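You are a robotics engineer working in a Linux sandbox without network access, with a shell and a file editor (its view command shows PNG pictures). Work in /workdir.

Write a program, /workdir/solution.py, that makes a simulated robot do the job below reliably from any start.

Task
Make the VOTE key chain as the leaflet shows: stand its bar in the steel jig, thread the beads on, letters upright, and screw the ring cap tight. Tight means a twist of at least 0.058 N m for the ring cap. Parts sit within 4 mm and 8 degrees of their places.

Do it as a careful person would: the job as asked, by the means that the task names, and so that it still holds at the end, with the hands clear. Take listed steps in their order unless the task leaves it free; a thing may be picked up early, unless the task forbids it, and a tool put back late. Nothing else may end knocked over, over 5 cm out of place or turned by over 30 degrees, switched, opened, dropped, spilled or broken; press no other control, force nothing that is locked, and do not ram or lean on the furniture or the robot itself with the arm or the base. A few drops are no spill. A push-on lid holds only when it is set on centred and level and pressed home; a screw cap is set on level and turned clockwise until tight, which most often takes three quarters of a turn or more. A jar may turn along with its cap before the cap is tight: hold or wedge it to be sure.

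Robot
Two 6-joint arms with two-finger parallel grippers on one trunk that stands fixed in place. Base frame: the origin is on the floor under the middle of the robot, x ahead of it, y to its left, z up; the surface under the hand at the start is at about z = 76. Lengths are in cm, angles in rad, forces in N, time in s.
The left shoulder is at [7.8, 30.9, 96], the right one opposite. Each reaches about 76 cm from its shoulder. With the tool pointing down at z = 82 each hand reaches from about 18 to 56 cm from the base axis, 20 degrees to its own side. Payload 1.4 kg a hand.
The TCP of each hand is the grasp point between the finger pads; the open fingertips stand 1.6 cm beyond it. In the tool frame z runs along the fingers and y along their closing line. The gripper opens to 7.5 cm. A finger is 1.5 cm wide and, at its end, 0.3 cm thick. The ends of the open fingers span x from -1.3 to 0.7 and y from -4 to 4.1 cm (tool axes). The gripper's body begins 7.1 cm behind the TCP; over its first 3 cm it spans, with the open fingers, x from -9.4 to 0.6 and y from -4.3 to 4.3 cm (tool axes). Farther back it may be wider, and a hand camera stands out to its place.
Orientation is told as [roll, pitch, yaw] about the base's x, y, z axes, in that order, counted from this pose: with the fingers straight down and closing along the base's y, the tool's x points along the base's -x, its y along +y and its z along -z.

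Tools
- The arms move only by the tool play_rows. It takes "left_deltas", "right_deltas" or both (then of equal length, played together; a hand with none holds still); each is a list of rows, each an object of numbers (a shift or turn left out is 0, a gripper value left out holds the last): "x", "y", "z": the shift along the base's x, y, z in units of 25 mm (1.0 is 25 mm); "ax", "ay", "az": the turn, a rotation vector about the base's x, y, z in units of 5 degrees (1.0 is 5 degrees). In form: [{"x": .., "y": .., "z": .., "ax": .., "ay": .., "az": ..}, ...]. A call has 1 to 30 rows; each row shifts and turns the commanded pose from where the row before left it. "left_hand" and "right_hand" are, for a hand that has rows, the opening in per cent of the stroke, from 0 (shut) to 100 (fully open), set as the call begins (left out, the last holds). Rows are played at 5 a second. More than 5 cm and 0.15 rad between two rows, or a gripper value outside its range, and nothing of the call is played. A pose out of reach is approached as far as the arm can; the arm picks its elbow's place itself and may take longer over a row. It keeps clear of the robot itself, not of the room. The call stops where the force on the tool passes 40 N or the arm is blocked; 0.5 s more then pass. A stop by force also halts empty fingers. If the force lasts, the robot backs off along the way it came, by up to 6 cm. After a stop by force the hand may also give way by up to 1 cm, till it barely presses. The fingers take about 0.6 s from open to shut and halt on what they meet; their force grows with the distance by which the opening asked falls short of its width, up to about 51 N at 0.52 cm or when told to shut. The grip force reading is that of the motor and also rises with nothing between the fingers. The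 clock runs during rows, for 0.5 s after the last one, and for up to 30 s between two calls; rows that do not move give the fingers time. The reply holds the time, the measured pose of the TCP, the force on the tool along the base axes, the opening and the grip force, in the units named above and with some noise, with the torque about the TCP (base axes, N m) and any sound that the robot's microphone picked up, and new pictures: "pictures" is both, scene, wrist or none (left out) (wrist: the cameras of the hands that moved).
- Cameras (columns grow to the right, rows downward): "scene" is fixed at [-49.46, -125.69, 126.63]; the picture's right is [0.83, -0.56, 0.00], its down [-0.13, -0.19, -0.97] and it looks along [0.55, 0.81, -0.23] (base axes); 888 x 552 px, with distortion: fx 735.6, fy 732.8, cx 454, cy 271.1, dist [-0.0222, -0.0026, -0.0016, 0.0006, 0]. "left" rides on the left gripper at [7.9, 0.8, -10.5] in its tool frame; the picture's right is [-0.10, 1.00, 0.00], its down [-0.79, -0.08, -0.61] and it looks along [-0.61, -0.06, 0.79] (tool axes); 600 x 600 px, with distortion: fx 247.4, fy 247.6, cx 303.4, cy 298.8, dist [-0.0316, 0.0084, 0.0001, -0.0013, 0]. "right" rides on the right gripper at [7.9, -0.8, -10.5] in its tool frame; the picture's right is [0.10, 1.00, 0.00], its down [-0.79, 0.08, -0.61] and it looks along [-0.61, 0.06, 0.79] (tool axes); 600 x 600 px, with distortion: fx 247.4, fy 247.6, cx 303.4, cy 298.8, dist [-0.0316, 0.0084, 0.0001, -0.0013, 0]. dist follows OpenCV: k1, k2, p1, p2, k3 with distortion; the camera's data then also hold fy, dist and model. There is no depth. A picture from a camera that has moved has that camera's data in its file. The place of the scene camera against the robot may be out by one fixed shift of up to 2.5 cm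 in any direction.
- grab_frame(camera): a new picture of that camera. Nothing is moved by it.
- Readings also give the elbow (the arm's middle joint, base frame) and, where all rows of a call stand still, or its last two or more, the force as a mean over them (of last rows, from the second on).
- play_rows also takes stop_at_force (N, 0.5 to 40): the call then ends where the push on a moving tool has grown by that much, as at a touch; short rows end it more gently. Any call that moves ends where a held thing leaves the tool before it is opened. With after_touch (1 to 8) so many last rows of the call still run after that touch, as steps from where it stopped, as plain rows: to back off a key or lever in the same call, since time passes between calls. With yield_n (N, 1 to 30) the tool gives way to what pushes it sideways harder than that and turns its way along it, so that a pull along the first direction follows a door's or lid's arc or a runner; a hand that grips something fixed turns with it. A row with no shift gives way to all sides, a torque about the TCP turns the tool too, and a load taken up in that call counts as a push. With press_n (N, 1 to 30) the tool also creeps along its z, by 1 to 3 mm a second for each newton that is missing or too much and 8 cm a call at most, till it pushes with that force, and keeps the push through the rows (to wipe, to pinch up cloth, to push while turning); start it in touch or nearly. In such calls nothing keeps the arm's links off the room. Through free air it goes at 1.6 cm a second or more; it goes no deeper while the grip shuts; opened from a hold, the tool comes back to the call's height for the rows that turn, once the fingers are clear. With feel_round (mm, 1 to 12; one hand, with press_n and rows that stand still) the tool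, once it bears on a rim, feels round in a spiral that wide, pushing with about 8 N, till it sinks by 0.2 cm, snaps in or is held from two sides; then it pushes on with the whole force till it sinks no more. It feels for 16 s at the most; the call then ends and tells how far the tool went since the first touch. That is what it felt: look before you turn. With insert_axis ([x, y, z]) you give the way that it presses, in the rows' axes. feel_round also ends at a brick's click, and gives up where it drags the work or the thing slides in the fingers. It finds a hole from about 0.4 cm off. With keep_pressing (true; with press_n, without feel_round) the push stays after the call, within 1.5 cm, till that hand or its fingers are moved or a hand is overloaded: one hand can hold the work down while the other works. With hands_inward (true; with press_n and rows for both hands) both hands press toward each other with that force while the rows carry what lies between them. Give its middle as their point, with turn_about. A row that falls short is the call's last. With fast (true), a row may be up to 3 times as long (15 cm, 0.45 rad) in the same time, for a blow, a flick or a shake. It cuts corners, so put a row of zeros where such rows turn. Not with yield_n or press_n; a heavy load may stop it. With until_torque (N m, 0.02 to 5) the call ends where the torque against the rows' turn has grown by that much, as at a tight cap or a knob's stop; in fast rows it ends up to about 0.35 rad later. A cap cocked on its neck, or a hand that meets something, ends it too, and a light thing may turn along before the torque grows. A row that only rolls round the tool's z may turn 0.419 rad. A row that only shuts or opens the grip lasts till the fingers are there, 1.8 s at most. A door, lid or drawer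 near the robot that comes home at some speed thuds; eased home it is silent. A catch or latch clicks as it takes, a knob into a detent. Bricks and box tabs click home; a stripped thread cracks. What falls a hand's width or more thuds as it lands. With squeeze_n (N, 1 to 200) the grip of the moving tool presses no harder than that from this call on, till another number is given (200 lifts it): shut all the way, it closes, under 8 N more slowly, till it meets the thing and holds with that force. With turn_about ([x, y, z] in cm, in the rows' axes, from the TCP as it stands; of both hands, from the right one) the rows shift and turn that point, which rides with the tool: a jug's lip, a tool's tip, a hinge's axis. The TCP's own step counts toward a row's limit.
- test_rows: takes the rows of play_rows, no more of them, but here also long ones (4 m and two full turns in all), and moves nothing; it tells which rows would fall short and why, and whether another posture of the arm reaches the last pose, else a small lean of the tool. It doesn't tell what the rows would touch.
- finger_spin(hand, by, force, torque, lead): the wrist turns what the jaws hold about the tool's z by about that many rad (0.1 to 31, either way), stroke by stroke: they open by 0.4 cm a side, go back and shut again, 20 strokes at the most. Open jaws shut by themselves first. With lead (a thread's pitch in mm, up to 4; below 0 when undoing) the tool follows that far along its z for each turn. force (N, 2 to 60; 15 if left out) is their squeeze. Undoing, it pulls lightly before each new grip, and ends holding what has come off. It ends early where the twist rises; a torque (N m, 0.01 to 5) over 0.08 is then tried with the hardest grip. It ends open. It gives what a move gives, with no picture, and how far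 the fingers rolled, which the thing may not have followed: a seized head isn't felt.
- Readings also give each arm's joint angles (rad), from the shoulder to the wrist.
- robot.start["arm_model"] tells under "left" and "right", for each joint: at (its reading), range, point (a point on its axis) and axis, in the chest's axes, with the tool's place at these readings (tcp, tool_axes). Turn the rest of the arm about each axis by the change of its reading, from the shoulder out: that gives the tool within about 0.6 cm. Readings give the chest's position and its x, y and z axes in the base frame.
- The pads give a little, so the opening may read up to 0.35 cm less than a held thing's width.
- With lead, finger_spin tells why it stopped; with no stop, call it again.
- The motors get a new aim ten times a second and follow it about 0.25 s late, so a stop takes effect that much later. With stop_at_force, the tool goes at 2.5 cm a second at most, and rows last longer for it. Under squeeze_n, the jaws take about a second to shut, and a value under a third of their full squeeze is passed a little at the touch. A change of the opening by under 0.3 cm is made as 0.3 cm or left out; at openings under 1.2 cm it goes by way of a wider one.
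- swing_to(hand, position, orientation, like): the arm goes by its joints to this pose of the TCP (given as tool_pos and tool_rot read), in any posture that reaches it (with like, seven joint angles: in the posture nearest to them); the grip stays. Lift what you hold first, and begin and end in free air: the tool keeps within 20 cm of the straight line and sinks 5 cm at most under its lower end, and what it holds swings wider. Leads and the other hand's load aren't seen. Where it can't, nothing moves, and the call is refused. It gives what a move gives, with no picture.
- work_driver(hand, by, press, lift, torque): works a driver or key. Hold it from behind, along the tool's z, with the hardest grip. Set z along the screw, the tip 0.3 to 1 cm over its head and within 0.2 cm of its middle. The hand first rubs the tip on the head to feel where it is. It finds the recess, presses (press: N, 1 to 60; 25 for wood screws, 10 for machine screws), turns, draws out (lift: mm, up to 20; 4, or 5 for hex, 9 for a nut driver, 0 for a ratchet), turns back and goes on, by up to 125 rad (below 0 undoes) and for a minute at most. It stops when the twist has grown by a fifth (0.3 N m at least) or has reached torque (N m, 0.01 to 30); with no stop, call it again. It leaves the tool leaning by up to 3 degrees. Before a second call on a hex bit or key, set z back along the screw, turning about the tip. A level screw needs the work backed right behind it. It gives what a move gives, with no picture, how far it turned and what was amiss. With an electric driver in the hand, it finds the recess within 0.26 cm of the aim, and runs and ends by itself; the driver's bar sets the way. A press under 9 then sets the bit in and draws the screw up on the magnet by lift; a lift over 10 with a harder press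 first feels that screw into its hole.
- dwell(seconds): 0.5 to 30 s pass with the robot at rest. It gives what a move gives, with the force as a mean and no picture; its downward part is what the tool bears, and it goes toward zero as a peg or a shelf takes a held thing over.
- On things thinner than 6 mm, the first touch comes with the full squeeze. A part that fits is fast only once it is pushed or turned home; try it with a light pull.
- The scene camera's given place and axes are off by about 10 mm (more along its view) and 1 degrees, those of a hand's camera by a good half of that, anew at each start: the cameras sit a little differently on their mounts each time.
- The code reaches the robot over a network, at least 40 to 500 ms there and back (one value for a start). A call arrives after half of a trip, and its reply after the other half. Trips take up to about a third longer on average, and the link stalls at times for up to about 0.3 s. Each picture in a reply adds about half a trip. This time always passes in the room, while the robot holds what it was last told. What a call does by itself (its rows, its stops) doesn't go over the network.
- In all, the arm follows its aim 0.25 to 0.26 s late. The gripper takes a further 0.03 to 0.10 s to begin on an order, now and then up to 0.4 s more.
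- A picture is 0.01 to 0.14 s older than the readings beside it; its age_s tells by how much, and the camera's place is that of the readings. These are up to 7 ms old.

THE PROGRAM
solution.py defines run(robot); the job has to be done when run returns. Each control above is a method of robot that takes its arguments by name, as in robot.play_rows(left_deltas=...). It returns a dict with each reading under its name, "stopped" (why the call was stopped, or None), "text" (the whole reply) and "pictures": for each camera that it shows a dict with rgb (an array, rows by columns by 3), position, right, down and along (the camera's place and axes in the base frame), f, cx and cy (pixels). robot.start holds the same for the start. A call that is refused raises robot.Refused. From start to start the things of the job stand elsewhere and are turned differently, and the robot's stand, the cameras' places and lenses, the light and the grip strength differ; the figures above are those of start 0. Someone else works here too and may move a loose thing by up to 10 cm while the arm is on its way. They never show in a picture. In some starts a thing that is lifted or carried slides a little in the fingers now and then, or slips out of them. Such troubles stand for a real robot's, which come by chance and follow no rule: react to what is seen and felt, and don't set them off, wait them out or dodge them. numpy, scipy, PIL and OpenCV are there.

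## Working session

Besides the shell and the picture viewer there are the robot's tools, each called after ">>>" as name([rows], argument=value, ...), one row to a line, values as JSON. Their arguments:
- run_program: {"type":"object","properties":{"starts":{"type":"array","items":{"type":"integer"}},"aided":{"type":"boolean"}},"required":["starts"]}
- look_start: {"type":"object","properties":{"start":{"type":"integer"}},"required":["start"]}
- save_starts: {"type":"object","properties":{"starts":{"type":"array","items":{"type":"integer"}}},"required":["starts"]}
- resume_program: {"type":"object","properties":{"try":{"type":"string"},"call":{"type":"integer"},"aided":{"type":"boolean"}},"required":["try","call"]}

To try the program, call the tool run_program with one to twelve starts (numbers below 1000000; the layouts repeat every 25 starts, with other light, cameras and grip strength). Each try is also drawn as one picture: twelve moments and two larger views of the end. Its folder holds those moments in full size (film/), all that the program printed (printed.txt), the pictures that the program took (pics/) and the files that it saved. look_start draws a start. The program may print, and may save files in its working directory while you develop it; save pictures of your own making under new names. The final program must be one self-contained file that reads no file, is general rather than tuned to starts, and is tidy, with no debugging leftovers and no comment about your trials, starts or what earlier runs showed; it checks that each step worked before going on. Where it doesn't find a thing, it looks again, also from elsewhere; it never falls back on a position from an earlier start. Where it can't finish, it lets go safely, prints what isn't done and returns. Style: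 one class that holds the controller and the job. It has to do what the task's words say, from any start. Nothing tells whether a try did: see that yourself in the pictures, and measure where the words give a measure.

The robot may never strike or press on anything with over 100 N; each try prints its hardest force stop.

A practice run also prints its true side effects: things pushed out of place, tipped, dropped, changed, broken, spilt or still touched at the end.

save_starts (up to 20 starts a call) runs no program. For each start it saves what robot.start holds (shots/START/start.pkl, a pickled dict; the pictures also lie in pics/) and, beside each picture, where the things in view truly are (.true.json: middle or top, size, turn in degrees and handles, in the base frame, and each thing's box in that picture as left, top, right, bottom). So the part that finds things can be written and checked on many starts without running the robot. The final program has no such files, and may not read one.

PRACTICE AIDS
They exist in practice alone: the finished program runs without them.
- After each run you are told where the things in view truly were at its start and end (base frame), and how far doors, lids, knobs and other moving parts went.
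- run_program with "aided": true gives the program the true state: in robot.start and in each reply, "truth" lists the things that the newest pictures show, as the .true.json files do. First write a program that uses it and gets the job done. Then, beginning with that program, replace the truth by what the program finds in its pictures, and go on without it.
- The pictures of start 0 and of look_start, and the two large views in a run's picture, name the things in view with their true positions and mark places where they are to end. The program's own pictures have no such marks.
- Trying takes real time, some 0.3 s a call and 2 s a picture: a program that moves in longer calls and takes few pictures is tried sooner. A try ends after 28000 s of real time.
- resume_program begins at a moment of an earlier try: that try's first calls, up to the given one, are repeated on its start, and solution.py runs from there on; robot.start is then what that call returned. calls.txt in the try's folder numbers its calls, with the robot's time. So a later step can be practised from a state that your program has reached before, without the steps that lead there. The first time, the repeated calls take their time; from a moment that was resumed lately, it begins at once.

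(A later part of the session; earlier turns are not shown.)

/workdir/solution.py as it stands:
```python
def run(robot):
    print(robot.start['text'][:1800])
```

```bash
cd /workdir; bash dev/build.sh; cat dev/build.sh; sed -n 1,420p dev/main.py
```

```text
cd /workdir/dev; cat p1.py p2.py p2b.py p3.py p4.py $(ls p5.py p6.py p7.py 2>/dev/null) > main.py; python3 -c "import main"
"""Assembles the VOTE key chain: bar into the jig, six beads on, ring cap screwed tight.

Lengths are in cm and angles in rad. A pose is a 4 x 4 matrix in the base frame.
"""
import collections
import functools
import itertools
from types import SimpleNamespace as Record

import cv2
import numpy as np
from scipy import ndimage, stats
from scipy.sparse import csgraph
from scipy.spatial import ConvexHull, distance
from scipy.spatial.transform import Rotation

HANDS = ("right", "left")
OTHER = {"right": "left", "left": "right"}
SIDE = {"right": -1.0, "left": 1.0}
UP = np.array([0.0, 0.0, 1.0])
DOWN = np.diag([-1.0, 1.0, -1.0])
rad = np.radians
norm = np.linalg.norm

# The arms: link lengths, the wrist's centre in the tool frame and the joints' ranges.
UPPER_ARM, FOREARM, FOREARM_BEND, WRIST_LINK, SHOULDER_OUT = 26.4, 25.225, 0.2402, 7.4, 2.0
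WRIST = np.array([-4.42, 0.0, -16.63])
JOINT_LOW = np.array([-1.7, -1.5, 0.52, -1.48, -1.5, -2.05])
JOINT_HIGH = np.array([1.7, 2.0, 3.0, 1.48, 1.5, 2.05])
# Near full stretch the elbow's angle changes fast, so the room that it has left counts for less.
LOW_WEIGHT = np.array([1.0, 1.0, 0.35, 1.0, 1.0, 1.0])
# About how far each joint moves the hand for a radian.
LEVERS = np.array([55.0, 55.0, 45.0, 25.0, 20.0, 12.0])
# Boxes (middle, size) that cover the robot's own body: the plate and the arms' pedestals on it.
BODY = [((4.0, 0.0, 82.1), (25.0, 90.0, 5.2)), ((6.0, 30.0, 90.0), (11.5, 11.5, 14.0)), ((6.0, -30.0, 90.0), (11.5, 11.5, 14.0))]
# How far an arm's errors may go: six joint offsets, and its camera's turn and shift.
ARM_ERROR = np.r_[rad([1.2, 0.7, 0.6, 2.0, 1.5, 2.5]), rad([0.5] * 3), [0.6] * 3]
ARM_NOISE = np.r_[rad([0.1] * 3), [0.06] * 3]
# A finger in the tool frame: z, its back edge's x, its front edge's x and its thickness there.
FINGER = np.array([[1.6, -0.45, 0.55, 0.3], [1.0, -0.85, 0.8, 0.4], [0.0, -1.6, 0.85, 0.55], [-1.3, -2.5, 0.95, 0.85],
                   [-4.8, -5.2, 1.25, 2.5], [-6.2, -9.4, 1.3, 2.5]])
# The gripper's stroke; its touch, and its squeeze across a ring, on a part and for screwing (N); a tight cap's twist (N m).
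STROKE, TOUCH, LIGHT, SQUEEZE, FIRM, TWIST = 7.5, 5.0, 18.0, 35.0, 50.0, 0.08
# How high the hand arrives over a part and over the cap's ring, and a part over its mate.
HOVER, RING_HOVER, APPROACH = 4.5, 3.5, 2.0
BEADS = ["first round", "E", "T", "O", "V", "last round"]
ORDER = ["bar"] + BEADS + ["cap"]
TABLE = 76.0
BENCH, TILE = ((28.0, -42.0), (68.0, 42.0)), 5.2
# Where the right and the left hand look from at first: x, y, z, and yaw and pitch in degrees.
SCAN = [((36, -30, 97, 0, 20), (34, 30, 97, 0, 20)), ((43, -24, 95, 60, 10), (42, 22, 95, -65, 12)),
        ((41, -32, 94, -20, 3), (41, 4, 95, -20, 25)), ((41, -16, 94, 5, 8), (40, 16, 94, -10, 5)),
        ((41, -2, 95, 20, 22), (41, 30, 94, 25, 3)), ((39, 8, 95, 70, 30), (33, 40, 95, -35, 40)),
        ((34, -20, 95, -25, 40), (38, 20, 96, 35, 35))]


# ---------------------------------------------------------------- geometry

def rot(vector):
    return cv2.Rodrigues(np.asarray(vector, float))[0]


def rotvec(R):
    return Rotation.from_matrix(R).as_rotvec()


def rx(angle):
    return rot([angle, 0.0, 0.0])


def ry(angle):
    return rot([0.0, angle, 0.0])


def rz(angle):
    return rot([0.0, 0.0, angle])


def pose(R=None, p=(0.0, 0.0, 0.0)):
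    T = np.eye(4)
    if R is not None:
        T[:3, :3] = R
    T[:3, 3] = p
    return T


def inv(T):
    return pose(T[:3, :3].T, -T[:3, :3].T @ T[:3, 3])


def apply(T, points):
    return np.asarray(points, float) @ T[:3, :3].T + T[:3, 3]


def unit(v):
    return v / (norm(v, axis=-1, keepdims=True) + 1e-12)


def shifted(T, by):
    return pose(T[:3, :3], T[:3, 3] + by)


def nudged(T, step):
    """T turned about its own origin by step[:3] and shifted by step[3:]."""
    return pose(rot(step[:3]) @ T[:3, :3], T[:3, 3] + step[3:])


def between(A, B):
    """The step that nudges A onto B."""
    return np.r_[rotvec(B[:3, :3] @ A[:3, :3].T), B[:3, 3] - A[:3, 3]]


def aim(yaw, pitch):
    """The tool's axes, leaning by pitch from straight down with its fingers toward yaw."""
    return rz(yaw) @ ry(-pitch) @ DOWN


def wrap(angle, period=2 * np.pi):
    return (angle + period / 2) % period - period / 2


def heading(v):
    return np.arctan2(v[1], v[0])


def dip(v):
    return np.arcsin(-unit(v)[2])


def angle_between(a, b):
    return np.arccos(np.clip(unit(a) @ unit(b), -1.0, 1.0))


def turn_onto(a, b):
    """The smallest rotation that takes direction a to direction b."""
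    return rot(unit(np.cross(a, b)) * angle_between(a, b))


# ---------------------------------------------------------------- the arms

def shoulder(hand):
    return np.array([6.0, 30.0 * SIDE[hand], 96.0])


def joints_for(T, hand):
    """The joint angles that put the tool at T, or None beyond the arm's length."""
    wrist = apply(T, WRIST) - shoulder(hand)
    swing = heading(wrist)
    M = rz(-swing) @ T[:3, :3] @ DOWN
    slope = np.pi + np.arctan2(M[0, 2], M[2, 2])
    out = np.hypot(wrist[0], wrist[1]) - SHOULDER_OUT - WRIST_LINK * np.sin(slope)
    up = wrist[2] - WRIST_LINK * np.cos(slope)
    cosine = (out ** 2 + up ** 2 - UPPER_ARM ** 2 - FOREARM ** 2) / (2 * UPPER_ARM * FOREARM)
    if abs(cosine) > 1:
        return None
    bend = np.arccos(cosine)
    lift = np.arctan2(out, up) - np.arctan2(FOREARM * np.sin(bend), UPPER_ARM + FOREARM * cosine)
    elbow = bend + FOREARM_BEND
    return np.array([swing, lift, elbow, slope - lift - elbow,
                     np.arcsin(np.clip(-M[1, 2], -1, 1)), -np.arctan2(M[1, 0], M[1, 1])])


def arm_chain(q, hand):
    """The shoulder, elbow, forearm's end and wrist centre, and the tool's pose, at these joint angles."""
    Z = rz(q[0])
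    slopes = np.array([np.pi / 2, q[1], q[1] + q[2] - FOREARM_BEND, q[1] + q[2] + q[3]])
    lengths = np.array([SHOULDER_OUT, UPPER_ARM, FOREARM, WRIST_LINK])
    links = np.c_[lengths * np.sin(slopes), np.zeros(4), lengths * np.cos(slopes)]
    points = shoulder(hand) + np.cumsum(links, axis=0) @ Z.T
    R = Z @ ry(slopes[3] - np.pi) @ rx(q[4]) @ rz(-q[5]) @ DOWN
    return points, pose(R, points[3] - R @ WRIST)


def joint_error(q, hand, error):
    """What the joints truly stand beyond their readings: their offsets, and their sag under the arm's weight."""
    (root, elbow, forearm, wrist), T = arm_chain(q, hand)
    palm, slope = apply(T, [-4.4, 0.0, -11.0]), q[1] + q[2] + q[3]
    out, side = np.array([np.cos(q[0]), np.sin(q[0]), 0.0]), np.array([-np.sin(q[0]), np.cos(q[0]), 0.0])
    shoulder_sag = 0.0033 * (elbow - root) + 0.0015 * (forearm - root) + 0.0022 * (wrist - root) + 0.0026 * (palm - root)
    pitch_sag = 0.028 * (palm - forearm) + 0.024 * (wrist - forearm)
    side_sag = 0.056 * (palm - wrist) @ side * np.cos(slope)
    return error[:6] + rad([0.0, shoulder_sag @ out, 0.0, pitch_sag @ out, side_sag, 0.0])


def reading_pose(reply, hand):
    return pose(Rotation.from_euler("xyz", reply[hand + "_tool_rot"]).as_matrix() @ DOWN, reply[hand + "_tool_pos"])


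# ---------------------------------------------------------------- cameras

def camera_pose(picture):
    u, _, v = np.linalg.svd(np.array([picture["right"], picture["down"], picture["along"]], float).T)
    return pose(u @ v, picture["position"])


def lens_of(picture):
    K = np.array([[picture["f"], 0, picture["cx"]], [0, picture.get("fy", picture["f"]), picture["cy"]], [0, 0, 1.0]])
    return K, np.array(picture.get("dist", np.zeros(5)), float)


def to_pixels(view, local):
    """Pixels of points given in the camera's frame; points behind it land far outside the picture."""
    K, (k1, k2, p1, p2, _) = view.lens
    depth = np.maximum(local[..., 2], 1e-3)
    x, y = np.clip(local[..., 0] / depth, -3, 3), np.clip(local[..., 1] / depth, -3, 3)
    r2 = x * x + y * y
    radial = 1 + r2 * (k1 + k2 * r2)
    u = x * radial + 2 * p1 * x * y + p2 * (r2 + 2 * x * x)
    v = y * radial + 2 * p2 * x * y + p1 * (r2 + 2 * y * y)
    return np.stack([K[0, 0] * u + K[0, 2], K[1, 1] * v + K[1, 2]], axis=-1)


def project(view, points):
    return to_pixels(view, (np.asarray(points, float) - view.T[:3, 3]) @ view.T[:3, :3])


def rays(view, pixels):
    """Unit rays through pixels, in the camera's frame."""
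    flat = cv2.undistortPoints(np.asarray(pixels, float).reshape(-1, 1, 2), *view.lens)[:, 0]
    return unit(np.c_[flat, np.ones(len(flat))])


def sample(image, pixels):
    """The image's values at any array of pixels, read between them; 0 outside."""
    flat = pixels.reshape(-1, 2).astype(np.float32)
    count = len(flat)
    flat = np.pad(flat, ((0, -count % 256), (0, 0))).reshape(-1, 256, 2)
    values = cv2.remap(image, flat, None, cv2.INTER_LINEAR)
    return values.reshape((-1,) + image.shape[2:])[:count].reshape(pixels.shape[:-1] + image.shape[2:])


def find_features(view):
    sift = cv2.SIFT_create(1300, contrastThreshold=0.015, enable_precise_upscale=True)
    grey = cv2.cvtColor(view.rgb, cv2.COLOR_RGB2GRAY)
    points, descriptors = sift.detectAndCompute(grey, cv2.erode(np.uint8(view.clear > 0.5), np.ones((19, 19))))
    if len(points) < 8:
        return None
    return rays(view, [k.pt for k in points]), np.sqrt(descriptors / descriptors.sum(1, keepdims=True))


def match_features(a, b):
    """The rays of the features that two views share, or None where they share too few."""
    if a.features is None or b.features is None or norm(a.T[:3, 3] - b.T[:3, 3]) < 1.5:
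        return None
    alike = a.features[1] @ b.features[1].T
    rows, best, back = np.arange(len(alike)), alike.argmax(1), alike.argmax(0)
    first = alike[rows, best]
    alike[rows, best] = 0
    good = (back[best] == rows) & (1 - first < 0.6 * (1 - alike.max(1)))
    return (a.features[0][good], b.features[0][best[good]]) if good.sum() >= 12 else None


def epipolar(Ta, Tb, rays_a, rays_b):
    """By how many pixels paired rays miss each other, and how nudging either camera changes that."""
    a, b, base = rays_a @ Ta[:3, :3].T, rays_b @ Tb[:3, :3].T, Tb[:3, 3] - Ta[:3, 3]
    normal, ta, bt = np.cross(a, b), np.cross(base, a), np.cross(b, base)
    scale = np.sqrt((ta ** 2).sum(1) + (bt ** 2).sum(1) + 1e-4)[:, None]
    miss = (normal @ base)[:, None] / scale
    by_shift = (normal - miss * (np.cross(a, ta) + np.cross(bt, b)) / scale) / scale
    return 250 * miss[:, 0], 250 * np.hstack([np.cross(a, bt) / scale, -by_shift, np.cross(b, ta) / scale, by_shift])


def robust_normal(miss, slope, spread):
    """Normal equations that discount misses well over spread."""
    weight = 1 / (1 + (miss / spread) ** 2) ** 2 / (2 * spread) ** 2
    return slope.T @ (slope * weight[:, None]), slope.T @ (weight * miss)


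def expected_camera(view, error):
    """Where an arm with these errors holds the camera of a view."""
    tool = arm_chain(view.q + joint_error(view.q, view.hand, error), view.hand)[1]
    return tool @ nudged(view.mount, error[6:])


def adjust(views, pairs, errors, spreads):
    """Bundle adjustment: refines the views' poses and both arms' errors, in place."""
    count, size = len(views), len(ARM_ERROR)
    start = {hand: 6 * count + size * k for k, hand in enumerate(HANDS)}
    slopes = []
    for view in views:
        expected = expected_camera(view, errors[view.hand])
        tried = [between(expected, expected_camera(view, errors[view.hand] + 1e-4 * e)) / 1e-4 for e in np.eye(size)]
        slopes.append(np.hstack([np.eye(6), -np.array(tried).T]))
    for spread in spreads:
        H, g = np.zeros((6 * count + 2 * size,) * 2), np.zeros(6 * count + 2 * size)
        for i, j, rays_i, rays_j in pairs:
            block, pull = robust_normal(*epipolar(views[i].T, views[j].T, rays_i, rays_j), spread)
            at = np.r_[6 * i:6 * i + 6, 6 * j:6 * j + 6]
            H[np.ix_(at, at)] += block
            g[at] += pull
        for i, (view, J) in enumerate(zip(views, slopes)):
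            at = np.r_[6 * i:6 * i + 6, start[view.hand]:start[view.hand] + size]
            H[np.ix_(at, at)] += J.T @ (J / ARM_NOISE[:, None] ** 2)
            g[at] += J.T @ (between(expected_camera(view, errors[view.hand]), view.T) / ARM_NOISE ** 2)
        for hand in HANDS:
            at = np.arange(start[hand], start[hand] + size)
            H[at, at] += ARM_ERROR ** -2
            g[at] += errors[hand] / ARM_ERROR ** 2
        step = -np.linalg.solve(H, g)
        for i, view in enumerate(views):
            view.T = nudged(view.T, step[6 * i:6 * i + 6])
        for hand in HANDS:
            errors[hand] = errors[hand] + step[start[hand]:start[hand] + size]

# ---------------------------------------------------------------- the parts
# A bead's frame lies in its middle with z up its hole, the bar's and the cap's under their feet with the ring in
# the xz plane, and the board's and the jig's in the middle of their tops with x along them.

CUBE, BALL, BALL_HALF, BORE, SINK = 0.85, 0.9, 0.7, 0.26, 0.06
BOARD, JIG, SOCKET, SOCKET_DEPTH = (25.0, 10.0, 0.8), (8.0, 6.0, 2.2), 0.66, 1.4
LEAFLET, LEAFLET_LEAN, BLOCK, BLOCK_AT = (42.0, 30.4), rad(18), (3.3, 3.3, 1.2), (-9.8, -2.6, 0.0)
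PEGS = [(x, y, 0.0) for x in (9.8, 3.4, -3.0) for y in (-2.6, 2.6)] + [(-9.8, 2.6, 0.0)]
FOOT, BAR_LENGTH, SHAFT = (1.2, 1.2, 2.4), 12.8, 0.2
BARREL, BARREL_LENGTH, DOME, RING, RING_HEIGHT, WIRE = 0.64, 1.1, 0.92, 1.35, 2.8, 0.13
# How far the cap sinks over the bar's tip by itself, how much farther when screwed, and how much a turn.
CAP_MOUTH, THREAD, PITCH = 0.52, 0.33, 0.085
# Tightening the cap turns the beads a little clockwise with it, so the cubes go on this far ahead of square.
AHEAD = rad(2.0)
# Boxes (middle, size) that cover each kind of part.
SOLIDS = {"cube": [((0, 0, 0), (1.7, 1.7, 1.7))], "jig": [((0, 0, -JIG[2] / 2), JIG)],
          "round": [((0, 0, 0), (1.6, 1.6, 0.8)), ((0, 0, 0), (1.1, 1.1, 1.4))],
          "bar": [((0, 0, FOOT[2] / 2), FOOT), ((0, 0, BAR_LENGTH / 2), (0.5, 0.5, BAR_LENGTH))],
          "cap": [((0, 0, 0.7), (1.3, 1.3, 1.4)), ((0, 0, RING_HEIGHT), (3.0, 0.25, 3.0))]}
# The letters' outlines, anticlockwise, and whether they are lighter (1) or darker (-1) than their beads.
OVAL = np.array([(np.cos(a), np.sin(a)) for a in np.arange(12) * np.pi / 6])
LETTERS = {
    "T": (1, [[(-.15, -.6), (.15, -.6), (.15, .26), (.5, .26), (.5, .6), (-.5, .6), (-.5, .26), (-.15, .26)]]),
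    "V": (1, [[(-.15, -.6), (.15, -.6), (.56, .6), (.26, .6), (0, -.23), (-.26, .6), (-.56, .6)]]),
    "E": (-1, [[(-.38, -.55), (.4, -.55), (.4, -.33), (-.13, -.33), (-.13, -.11), (.33, -.11), (.33, .11),
                (-.13, .11), (-.13, .33), (.4, .33), (.4, .55), (-.38, .55)]]),
    "O": (-1, [OVAL * 0.58, OVAL[::-1] * 0.35])}


def kind_of(name):
    return "cube" if name in LETTERS else name.split()[-1]


def half_height(bead):
    return CUBE if bead in LETTERS else BALL_HALF


def seat_height(name):
    """How high a part's frame lies over the bar's underside once it is put on."""
    if name not in BEADS:
        return {"bar": 0.0, "cap": BAR_LENGTH - CAP_MOUTH}[name]
    return FOOT[2] + sum(2 * half_height(below) for below in BEADS[:BEADS.index(name)]) + half_height(name)


def body_of(name, T):
    """The middle of a part's thickest piece."""
    return apply(T, SOLIDS[kind_of(name)][0][0])


def corners_of(name):
    signs = np.array(list(itertools.product((-0.5, 0.5), (-0.5, 0.5), np.linspace(-0.5, 0.5, 5))))
    return np.vstack([signs * size + centre for centre, size in SOLIDS[kind_of(name)]])


# A model is a function of the eye's place in the part's frame. It gives the edges seen from there, as rows of
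# point, direction, weight of "lighter on its left" and weight of "an edge either way".

def edge(a, b, gap, light=0.0, plain=1.0):
    a, b = np.asarray(a, float), np.asarray(b, float)
    count = max(1, round(norm(b - a) / gap))
    along = (np.arange(count)[:, None] + 0.5) / count
    return np.hstack([a + along * (b - a), np.tile(np.r_[(b - a) / count, light, plain], (count, 1))])


def outline(points, gap, light=0.0, plain=1.0):
    return np.vstack([edge(a, b, gap, light, plain) for a, b in zip(points, np.roll(points, -1, axis=0))])


def circle(centre, axis, radius, count, light=0.0, plain=1.0):
    """A circle, anticlockwise as seen from where axis points."""
    axis = unit(np.asarray(axis, float))
    u = unit(np.cross(axis, [0.31, 0.83, 0.47]))
    v = np.cross(axis, u)
    angles = np.arange(count)[:, None] * 2 * np.pi / count
    spokes, ways = np.cos(angles) * u + np.sin(angles) * v, np.cos(angles) * v - np.sin(angles) * u
    return np.hstack([centre + radius * spokes, ways * radius * 2 * np.pi / count, np.tile([light, plain], (count, 1))])


def box_edges(eye, centre, size, gap, rim=(0.0, 1.0), brim=(0.0, 0.4), rounding=0.0):
    """A box's edges, with one pair of weights for its outline and one for edges between two faces in view."""
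    half, centre, rows = np.array(size) / 2, np.array(centre, float), []
    for k, (i, j) in enumerate(((1, 2), (2, 0), (0, 1))):
        for si, sj in itertools.product((-1, 1), repeat=2):
            seen = int(si * (eye[i] - centre[i]) > half[i]) + int(sj * (eye[j] - centre[j]) > half[j])
            if seen:
                middle, way = centre.copy(), np.eye(3)[k] * (half[k] - 2 * rounding)
                middle[[i, j]] += si * (half[i] - 0.3 * rounding), sj * (half[j] - 0.3 * rounding)
                inside = centre + (seen == 2) * half[2] * UP
                way *= 1 if np.cross(way, inside - middle) @ (eye - middle) > 0 else -1
                weights = rim if seen == 1 else (0.0, brim[1]) if k == 2 else brim
                rows.append(edge(middle - way, middle + way, gap, *weights))
    return rows


def rod_edges(eye, low, high, radius, gap):
    """The two sides of a round rod on the z axis."""
    side = radius * unit(np.cross(UP, eye))
    return [edge(s * side + low * UP, s * side + high * UP, gap) for s in (-1, 1)]


@functools.cache
def cube_faces(letter):
    """Each face's normal and the edges of what is on it."""
    light, loops = LETTERS[letter]
    faces = [(s * UP, circle(s * (CUBE - SINK) * UP, s * UP, BORE, 10, -1.5, 0.0)) for s in (-1, 1)]
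    for k in range(4):
        R = rz(k * np.pi / 2)
        strokes = [outline(np.c_[np.full(len(loop), CUBE), loop] @ R.T, 0.2, light, 0.0) for loop in loops]
        faces.append((R[:, 0], np.vstack(strokes)))
    return faces


def blank_model(eye):
    return np.vstack(box_edges(eye, (0, 0, 0), [2 * CUBE] * 3, 0.28, rounding=0.13))
```

```bash
cd /workdir; cp dev/old/fallback_036.py solution.py; sed -n 420,820p dev/main.py
```

```text
def cube_model(letter, eye):
    faces = [rows for normal, rows in cube_faces(letter) if normal @ unit(eye - CUBE * normal) > 0.2]
    return np.vstack(faces + [blank_model(eye)])


def lump_model(eye):
    return circle(np.zeros(3), eye, 0.93, 20)


def round_model(eye):
    rim = circle(np.zeros(3), eye, BALL, 32)
    rows = [rim[np.abs(rim[:, 2]) < BALL_HALF]]
    for s in (-1, 1):
        flat = circle(s * BALL_HALF * UP, s * UP, np.sqrt(BALL ** 2 - BALL_HALF ** 2), 16)
        rows.append(flat[(flat[:, :2] @ eye[:2] + flat[:, 2] * eye[2]) * np.sign(s * eye[2]) < 0])
        if s * unit(eye)[2] > 0.25:
            rows.append(circle(s * (BALL_HALF - SINK) * UP, s * UP, BORE, 12, -2.0, 0.0))
    return np.vstack(rows)


def cap_model(eye):
    wire = circle(RING_HEIGHT * UP, (0, 1, 0), RING, 28)
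    wire = wire[wire[:, 2] > RING_HEIGHT - RING + 0.1]
    rows = rod_edges(eye, 0.05, BARREL_LENGTH, BARREL, 0.25)
    for s in (-1, 1):
        side = wire.copy()
        side[:, :3] += s * WIRE * unit(np.cross(wire[:, 3:6], eye - wire[:, :3]))
        side[:, 7] = 0.7
        rows.append(side)
    rim, dome = circle(np.zeros(3), UP, BARREL - 0.02, 16), circle(DOME * UP, eye - DOME * UP, BARREL, 16)
    rows += [rim if eye[2] < 0 else rim[rim[:, :2] @ eye[:2] > 0], dome[dome[:, 2] > DOME + 0.05]]
    if unit(eye)[2] < -0.25:
        rows.append(circle(0.05 * UP, -UP, 0.22, 8, -1.0, 0.0))
    return np.vstack(rows)


def bar_model(hidden, eye, covered=FOOT[2]):
    """The bar with its foot hidden up to that height, and its shaft up to covered."""
    rows = rod_edges(eye, covered + 0.2, BAR_LENGTH - 0.15, SHAFT, 0.4)
    tip = circle((BAR_LENGTH - SHAFT) * UP, eye - BAR_LENGTH * UP, SHAFT, 12, 0.0, 2.0)
    rows.append(tip[tip[:, 2] > BAR_LENGTH - SHAFT])
    if hidden < FOOT[2]:
        size = (FOOT[0], FOOT[1], FOOT[2] - hidden)
        rows += box_edges(eye, (0, 0, (hidden + FOOT[2]) / 2), size, 0.2, (-0.9, 0.1), (0.0, 0.1), 0.04)
    return np.vstack(rows)


def stack_model(beads, covered, eye):
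    """The bar's upper end and, counting for less, the beads near it: pairs of model and pose on the bar."""
    rows = [bar_model(FOOT[2], eye, covered)]
    for model, T in beads:
        part = model(apply(inv(T), eye))
        rows.append(np.c_[apply(T, part[:, :3]), part[:, 3:6] @ T[:3, :3].T, 0.3 * part[:, 6:]])
    return np.vstack(rows)


def jig_model(eye, empty=True):
    rows = box_edges(eye, (0, 0, -JIG[2] / 2), JIG, 0.5, brim=(0.0, 1.0), rounding=0.12)
    rows = [part for part in rows if part[:, 2].max() > -0.2]
    square = SOCKET * np.array([(1, 1, 0), (-1, 1, 0), (-1, -1, 0), (1, -1, 0)])
    return np.vstack(rows + [outline(square, 0.25, -1.5, 0.5)] * empty)


def board_model(eye):
    return np.vstack(box_edges(eye, (0, 0, -BOARD[2] / 2), BOARD, 0.6, (-0.5, 0.5), (1.0, 0.0), 0.1))


def block_model(eye):
    return np.vstack(box_edges(eye, BLOCK_AT + BLOCK[2] / 2 * UP, BLOCK, 0.4, brim=(0.0, 1.0), rounding=0.12))


def leaflet_model(eye):
    """The sheet and its dark picture, in a frame on its foot with x toward its back."""
    half, height = LEAFLET[0] / 2, LEAFLET[1]
    sheet = [(0, half, 0.4), (0, -half, 0.4), (0, -half, height), (0, half, height)]
    picture = [(0, -5.45, 1.7), (0, -14.55, 1.7), (0, -14.55, 8.4), (0, -5.45, 8.4)]
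    return np.vstack([outline(sheet, 1.5, 0.0, 0.3), outline(picture, 0.6, -1.0, 0.0)])


def model_of(name):
    if name in LETTERS:
        return functools.partial(cube_model, name)
    return {"round": round_model, "cap": cap_model, "jig": jig_model, "bar": functools.partial(bar_model, 0.0)}[kind_of(name)]


def resting_model(name, T):
    """The model of a part that rests at T; an upright bar has its foot in a block."""
    return functools.partial(bar_model, BLOCK[2]) if name == "bar" and T[2, 2] > 0.9 else model_of(name)


# ---------------------------------------------------------------- fitting models to pictures

LOOSE, SLIDING = (0.5, 0.5, 0.5, 0.8, 0.8, 0.8), (0.0, 0.0, 0.3, 0.8, 0.8, 0.0)


def sight_axes(view, place):
    """The directions to the right, downward and away, as a view shows a place."""
    away = unit(place - view.T[:3, 3])
    right = unit(np.cross(view.T[:3, 1], away))
    return np.array([right, np.cross(away, right), away])


def extent(model, view, T):
    """The middle and the radius of a model, in its own frame."""
    points = model(apply(inv(T), view.T[:3, 3]))[:, :3]
    middle = (points.min(0) + points.max(0)) / 2
    return middle, norm(points - middle, axis=1).max()


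def close_up(view, centre, reach, blur):
    """A view's surroundings of centre, squarely seen, as a field of edge directions blurred by blur."""
    eye = view.T[:3, 3]
    far = norm(centre - eye)
    pixel = far / view.lens[0][0, 0]
    step = max(blur / 1.5, pixel / 1.6)
    x, y, z = sight_axes(view, centre)
    grid = np.arange(-int(reach / step), int(reach / step) + 1) * step
    pixels = project(view, centre + grid[None, :, None] * x + grid[:, None, None] * y).astype(np.float32)
    source = view.rgb if step < 1.2 * pixel else cv2.GaussianBlur(view.rgb, (0, 0), 0.5 * step / pixel)
    image = cv2.remap(source, pixels, None, cv2.INTER_CUBIC).astype(np.float32)
    clear = cv2.remap(view.clear, pixels, None, cv2.INTER_NEAREST)
    clear = cv2.erode(clear, np.ones((3, 3), np.uint8))
    if clear.mean() < 0.15:
        return None
    soft = max(0.45 * blur, 0.45 * pixel)
    image /= image[clear > 0].mean() + 10
    spread = np.hypot(soft, pixel) / step
    image = cv2.GaussianBlur(image, (0, 0), soft / step) - cv2.GaussianBlur(image, (0, 0), 2.3 * spread)
    gx, gy = (cv2.Sobel(image, cv2.CV_32F, *order, scale=0.31 * spread) for order in ((1, 0), (0, 1)))
    xx, yy, xy = (cv2.transform(a * b, np.full((1, 3), 1 / 3)) for a, b in ((gx, gx), (gy, gy), (gx, gy)))
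    strength = np.sqrt(xx + yy) + 1e-6
    lx, ly = (cv2.transform(g, np.array([[0.3, 0.5, 0.2]])) for g in (gx, gy))
    plain, signed = clear / (strength * (strength + 0.12)), clear / (np.hypot(lx, ly) + 0.2)
    field = cv2.merge([(xx - yy) * plain, 2 * xy * plain, lx * signed, ly * signed])
    if blur > pixel:
        field = cv2.GaussianBlur(field, (0, 0), 0.6 * blur / step)
    return Record(field=field, clear=clear, eye=eye, axes=np.array([x, y, z]), focal=far / step,
                  middle=(len(grid) - 1) / 2, weight=1 / (far + 5))


def agreement(model, patches, T, Rs, ps):
    """How well the model agrees with the close-ups, from about -1 to 1, at each of many poses near T."""
    total, mass = np.zeros(len(ps)), 1e-9
    for patch in patches:
        rows = model(apply(inv(T), patch.eye))
        local = (apply(T, rows[:, :3]) - patch.eye) @ patch.axes.T
        way = rows[:, 3:6] @ (patch.axes @ T[:3, :3]).T
        flat = way[:, :2] - way[:, 2:] * local[:, :2] / local[:, 2:]
        length = norm(flat, axis=1) + 1e-9
        nx, ny = flat[:, 1] / length, -flat[:, 0] / length
        mix = np.c_[rows[:, 7] * (nx * nx - ny * ny), rows[:, 7] * 2 * nx * ny, rows[:, 6] * nx, rows[:, 6] * ny]
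        spots = np.float32(rows[:, :3]) @ np.float32(patch.axes @ Rs).transpose(0, 2, 1)
        spots += np.float32((ps - patch.eye) @ patch.axes.T)[:, None]
        pixels = spots[..., :2] * (np.float32(patch.focal) / spots[..., 2:]) + np.float32(patch.middle)
        values = cv2.remap(patch.field, pixels, None, cv2.INTER_LINEAR)
        total += patch.weight * (values.reshape(len(ps), -1) @ np.float32(mix * length[:, None]).ravel())
        seen = sample(patch.clear, local[:, :2] * patch.focal / local[:, 2:] + patch.middle)
        mass += patch.weight * (length * (np.abs(rows[:, 6]) + rows[:, 7])) @ (0.15 + 0.85 * seen)
    return total / mass


def close_ups(views, centre, reach, blur):
    return [patch for view in views if (patch := close_up(view, centre, reach, blur))]


def fit(model, views, T, sway=LOOSE, blurs=(0.2, 0.1, 0.05), trust=0.012):
    """The model's pose near T and its agreement there; sway tells how far it may well be turned and shifted from T."""
    pivot, size = extent(model, views[0], T)
    random, mean, weights = np.random.default_rng(0), np.zeros(6), np.log(16.5 / np.arange(1, 17))
    weights /= weights.sum()

    def poses(tries):
        steps = np.atleast_2d(tries) * sway
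        Rs = Rotation.from_rotvec(steps[:, :3]).as_matrix() @ T[:3, :3]
        return Rs, apply(T, pivot) + steps[:, 3:] - Rs @ pivot

    found, patches = T, []
    for blur in blurs:
        patches = close_ups(views, apply(found, pivot), 1.15 * size + 4 * blur + 0.3, blur)
        cover = np.diag(np.minimum(1.0, np.repeat([0.9 * blur / size, 0.8 * blur], 3) / (np.array(sway) + 1e-9)) ** 2)
        for _ in range(9 if blur == blurs[-1] else 6):
            steps = random.standard_normal((32, 6)) @ np.linalg.cholesky(cover + 1e-10 * np.eye(6)).T
            steps = np.vstack([steps, -steps])
            doubt = trust * np.log1p(((mean + steps) ** 2).sum(1) / 3)
            best = steps[np.argsort(doubt - agreement(model, patches, found, *poses(mean + steps)))[:len(weights)]]
            mean, cover = mean + weights @ best, 0.35 * cover + 0.65 * (best.T * weights) @ best
            found = pose(*(part[0] for part in poses(mean)))
    return found, agreement(model, patches, found, *poses(mean))[0]


def track(model, view, T, shifts, trust=0.0):
    """The best shift of a model from T, within two given shifts either way, and its agreement there."""
    middle, size = extent(model, view, T)
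    coarse, fine = (close_ups([view], apply(T, middle), 1.15 * size + 1.4, blur) for blur in (0.1, 0.05))
    best = np.zeros(2)
    for patches, line, weight in ((coarse + fine, np.linspace(-1, 1, 25), trust), (fine, np.linspace(-0.12, 0.12, 13), 0.0)):
        tries = best + np.array(list(itertools.product(line, line)))
        scores = agreement(model, patches, T, np.broadcast_to(T[:3, :3], (len(tries), 3, 3)), T[:3, 3] + tries @ shifts)
        k = np.argmax(scores - 0.1 * (tries ** 2).sum(1) - weight * np.log1p((norm(tries @ shifts, axis=1) / 0.15) ** 2))
        best = tries[k]
    return best @ shifts, scores[k]


def misplacement(view, mark, across, upward, least=0.19):
    """The shift that makes a view show a mark just where it is thought to be, or None if it doesn't show it."""
    right, down, _ = sight_axes(view, apply(mark.T, mark.point))
    shift, score = track(mark.model, view, mark.T, np.array([across * right, upward * down]))
    return -shift if score > least + 0.17 * norm(shift) else None


def aligned(model, views, T):
    """The views, each shifted by the little that makes it show a model just at T."""
    shifts = [track(model, view, T, 0.4 * sight_axes(view, T[:3, 3])[:2])[0] for view in views]
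    return [Record(**dict(vars(view), T=shifted(view.T, -shift))) for view, shift in zip(views, shifts)]


def turn_seen(model, views, T):
    """By how much a bead is turned from T about the vertical, by views that may each be placed a little off."""
    turns = rad(np.arange(-16, 17))
    scores = -0.001 * np.abs(turns)
    for patch in close_ups(aligned(model, views, T), T[:3, 3], 2.4, 0.05):
        places = T[:3, 3] + grid_of(0.1, 0.025)[:, :2] @ patch.axes[:2]
        for k, turn in enumerate(turns):
            R = rz(turn) @ T[:3, :3]
            scores[k] += agreement(model, [patch], pose(R, T[:3, 3]), np.tile(R, (len(places), 1, 1)), places).max()
    return turns[scores.argmax()]


def masked(view, points):
    """The view without what lies within the outline of these points."""
    clear = cv2.fillConvexPoly(view.clear.copy(), cv2.convexHull(np.int32(np.round(project(view, points)))), 0)
    return Record(**dict(vars(view), clear=clear))


def best_of(model, views, centre, turns, shifts, blur, keep, pivot=(0, 0, 0), reach=3.0):
    """The few best poses that have one of these rotations and the pivot at one of these shifts from centre."""
    patches, found = close_ups(views, centre, reach, blur), []
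    for R in turns:
        T = pose(R, centre - R @ pivot)
        scores = agreement(model, patches, T, np.broadcast_to(R, (len(shifts), 3, 3)), T[:3, 3] + shifts)
        found.append((scores.max(), shifted(T, shifts[scores.argmax()])))
    return [T for _, T in sorted(found, key=lambda pair: -pair[0])[:keep]]


def grid_of(reach, step, heights=(0.0,)):
    line = np.arange(-reach, reach + 1e-6, step)
    return np.array(list(itertools.product(line, line, heights)))


def views_of(views, centre, count, reach=1.0):
    """The nearest views that show centre unhidden, from sides as different as there are."""
    ring = centre + reach * np.vstack([np.zeros(3), np.eye(3)[:2], -np.eye(3)[:2]])
    options = [view for view in views if sample(view.clear, project(view, ring)).mean() > 0.7]
    chosen = []
    while options and len(chosen) < count:
        def cost(view):
            sight = view.T[:3, 3] - centre
            apart = min([angle_between(sight, other.T[:3, 3] - centre) for other in chosen] + [0.5])
            return np.log(norm(sight)) - apart + 2 * max(0.0, 0.45 - unit(sight)[2])
        chosen.append(options.pop(int(np.argmin([cost(view) for view in options]))))
    return chosen


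def plan_view(views, low, high, height, step, share=0.5):
    """The plane at this height from above (rows along x), white balanced, and the place of each of its pixels."""
    xs, ys = np.arange(low[0], high[0], step), np.arange(low[1], high[1], step)
    places = np.stack(np.broadcast_arrays(xs[:, None], ys[None, :], height), axis=-1)
    layers, merits = [], []
    for view in views:
        pixels = project(view, places).astype(np.float32)
        sight = view.T[:3, 3] - places
        far = norm(sight, axis=-1)
        merit = cv2.remap(view.clear, pixels, None, cv2.INTER_NEAREST) * (sight[..., 2] / far) ** 3 / far ** 2
        layers.append(cv2.remap(view.rgb, pixels, None, cv2.INTER_LINEAR) / white_of(view))
        merits.append(np.float32(merit))
    merits = np.array(merits)
    merits = np.where(merits >= share * merits.max(0), merits, 0) + 1e-12
    return sum(layer * merit[..., None] for layer, merit in zip(layers, merits)) / merits.sum(0)[..., None], places


def white_of(view):
    """The colour that the bench and the leaflet have in a view."""
    colours = view.rgb[::6, ::6][view.clear[::6, ::6] > 0].astype(np.float32)
    light = colours.min(1)
    return np.median(colours[light >= np.percentile(light, 70)], axis=0)



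# ---------------------------------------------------------------- finding things on the bench

CUBE_SIDES = np.array([np.eye(3), rx(np.pi)] + [rz(k * np.pi / 2) @ rx(np.pi / 2) for k in range(4)])


def blobs(mask, places):
    """The places (x, y) of each patch of a mask, the largest first."""
    labels, count = ndimage.label(mask)
    return sorted((places[labels == k + 1][:, :2] for k in range(count)), key=len, reverse=True)


def rectangle(points):
    """The middle, length, breadth and heading of the smallest rectangle round points."""
    middle, (a, b), angle = cv2.minAreaRect(np.float32(points))
    return np.array(middle), max(a, b), min(a, b), rad(angle) + (np.pi / 2 if b > a else 0.0)


def opened(mask, size):
    return cv2.morphologyEx(np.uint8(mask), cv2.MORPH_OPEN, np.ones((size, size), np.uint8))


def find_board(views):
    """The pose of the wooden board, or None."""
    top = TABLE + BOARD[2]
    image, places = plan_view(views, *BENCH, top, 0.2)
    wood = (image[..., 0] - image[..., 2]) / (image.sum(-1) + 0.1) > 0.1
    for patch in blobs(opened(wood, 9), places):
        middle, length, breadth, yaw = rectangle(patch)
        if abs(length - BOARD[0]) < 3 and abs(breadth - BOARD[1]) < 2.5:
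            T = pose(rz(yaw), [*middle, top])
            T = fit(board_model, views_of(views, T[:3, 3], 10, 4.0), T, blurs=(0.8, 0.5, 0.3, 0.15, 0.1))[0]
            ends = [T, T @ pose(rz(np.pi))]
            blocks = [fit(block_model, views_of(views, apply(end, BLOCK_AT), 6), end, (0, 0, 0, 0.1, 0.1, 0.1))[1]
                      for end in ends]
            return ends[int(np.argmax(blocks))]
    return None


def find_table(views):
    """A frame on the table's front edge with x away from the robot, and rows (x, y, how far it is bare all round)."""
    image, places = plan_view(views, *BENCH, TABLE, 0.25)
    light, tint = image.mean(-1), (image[..., 0] - image[..., 2]) / (image.sum(-1) + 0.1)
    labels, _ = ndimage.label(opened((light > 0.6) & (np.abs(tint) < 0.06), 5))
    bare = (labels > 0) & (np.bincount(labels.ravel())[labels] > 2400)
    front = places[bare.argmax(0), np.arange(bare.shape[1])][bare.any(0)]
    slope, start = stats.siegelslopes(front[:, 0], front[:, 1])
    room = 0.25 * ndimage.distance_transform_edt(np.pad(bare, 1))[1:-1, 1:-1]
    return pose(rz(-np.arctan(slope)), [start, 0.0, TABLE]), np.c_[places[::4, ::4, :2].reshape(-1, 2), room[::4, ::4].ravel()]


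def triangulate(views, pairs):
    """The places of matched features that were seen from clearly different directions."""
    places = []
    for i, j, rays_i, rays_j in pairs:
        A, B = views[i].T, views[j].T
        a, b, base = rays_i @ A[:3, :3].T, rays_j @ B[:3, :3].T, B[:3, 3] - A[:3, 3]
        cosine = (a * b).sum(1)
        along = (a @ base - cosine * (b @ base)) / (1 - cosine ** 2 + 1e-9)
        good = (np.abs(epipolar(A, B, rays_i, rays_j)[0]) < 0.8) & (cosine < np.cos(rad(10))) & (along > 3)
        places.append((A[:3, 3] + a * along[:, None])[good])
    return np.vstack(places)


def find_plane(points, normal, within, width):
    """The unit normal, near the given one, and the points of the plane that holds most of the points."""
    random, best = np.random.default_rng(0), points[:0]
    for a, b, c in points[random.integers(len(points), size=(600, 3))]:
        tried = unit(np.cross(b - a, c - a))
        if abs(tried @ normal) > np.cos(within):
            best = max(best, points[np.abs((points - a) @ tried) < width], key=len)
    if len(best) < 20:
        return None, best
    for _ in range(3):
        middle = best.mean(0)
        found = np.linalg.eigh(np.cov(best.T))[1][:, 0]
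        best = points[np.abs((points - middle) @ found) < width]
    return found * np.sign(found @ normal), best


def find_leaflet(views, points, board):
    """The pose of the leaflet that stands behind the board, or None."""
    behind = points - board[:3, 3]
    behind = points[(behind[:, 0] > 0) & (behind[:, 0] < 30) & (behind[:, 2] > 1) & (behind[:, 2] < 32)]
    normal, sheet = find_plane(behind, ry(LEAFLET_LEAN)[:, 0], 0.4, 0.25) if len(behind) > 20 else (None, None)
    if normal is None:
        return None
    R = rz(heading(normal)) @ ry(LEAFLET_LEAN)
    foot = sheet.mean(0) - R[:, 2] * (sheet[:, 2].mean() - TABLE) / R[2, 2]
    middle = np.array([0.0, 0.0, 10.0])
    seen = views_of(views, foot + R @ middle, 8, 4.0)
    shifts = np.outer(np.arange(-16, 16, 0.3), R[:, 1])
    T = best_of(leaflet_model, seen, foot + R @ middle, [R], shifts, 0.5, 1, middle, 38.0)[0]
    return fit(leaflet_model, seen, T, SLIDING, blurs=(0.4, 0.2))[0]


def sweep(model, views, tiles, turns, heights, blur, size):
    """Poses on square tiles of the bench where a thing of this size seems to be, the likeliest first."""
    shifts, found = grid_of(TILE / 2, blur, heights), []
    for centre in tiles:
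        patches = close_ups(views_of(views, centre, 6), centre, 0.8 * TILE + size, blur)
        for R in turns if len(patches) > 1 else ():
            scores = agreement(model, patches, pose(R, centre), np.broadcast_to(R, (len(shifts), 3, 3)), centre + shifts)
            found += [(scores[k], pose(R, centre + shifts[k])) for k in np.argsort(-scores)[:150] if scores[k] > 0.1]
    poses = []
    for _, T in sorted(found, key=lambda pair: -pair[0]):
        if all(np.hypot(*(T[:2, 3] - other[:2, 3])) > 1.3 * size for other in poses):
            poses.append(T)
    return poses


def best_fit(model, views, options, **how):
    return max((fit(model, views, T, **how) for T in options), key=lambda found: found[1], default=(None, -1.0))
```

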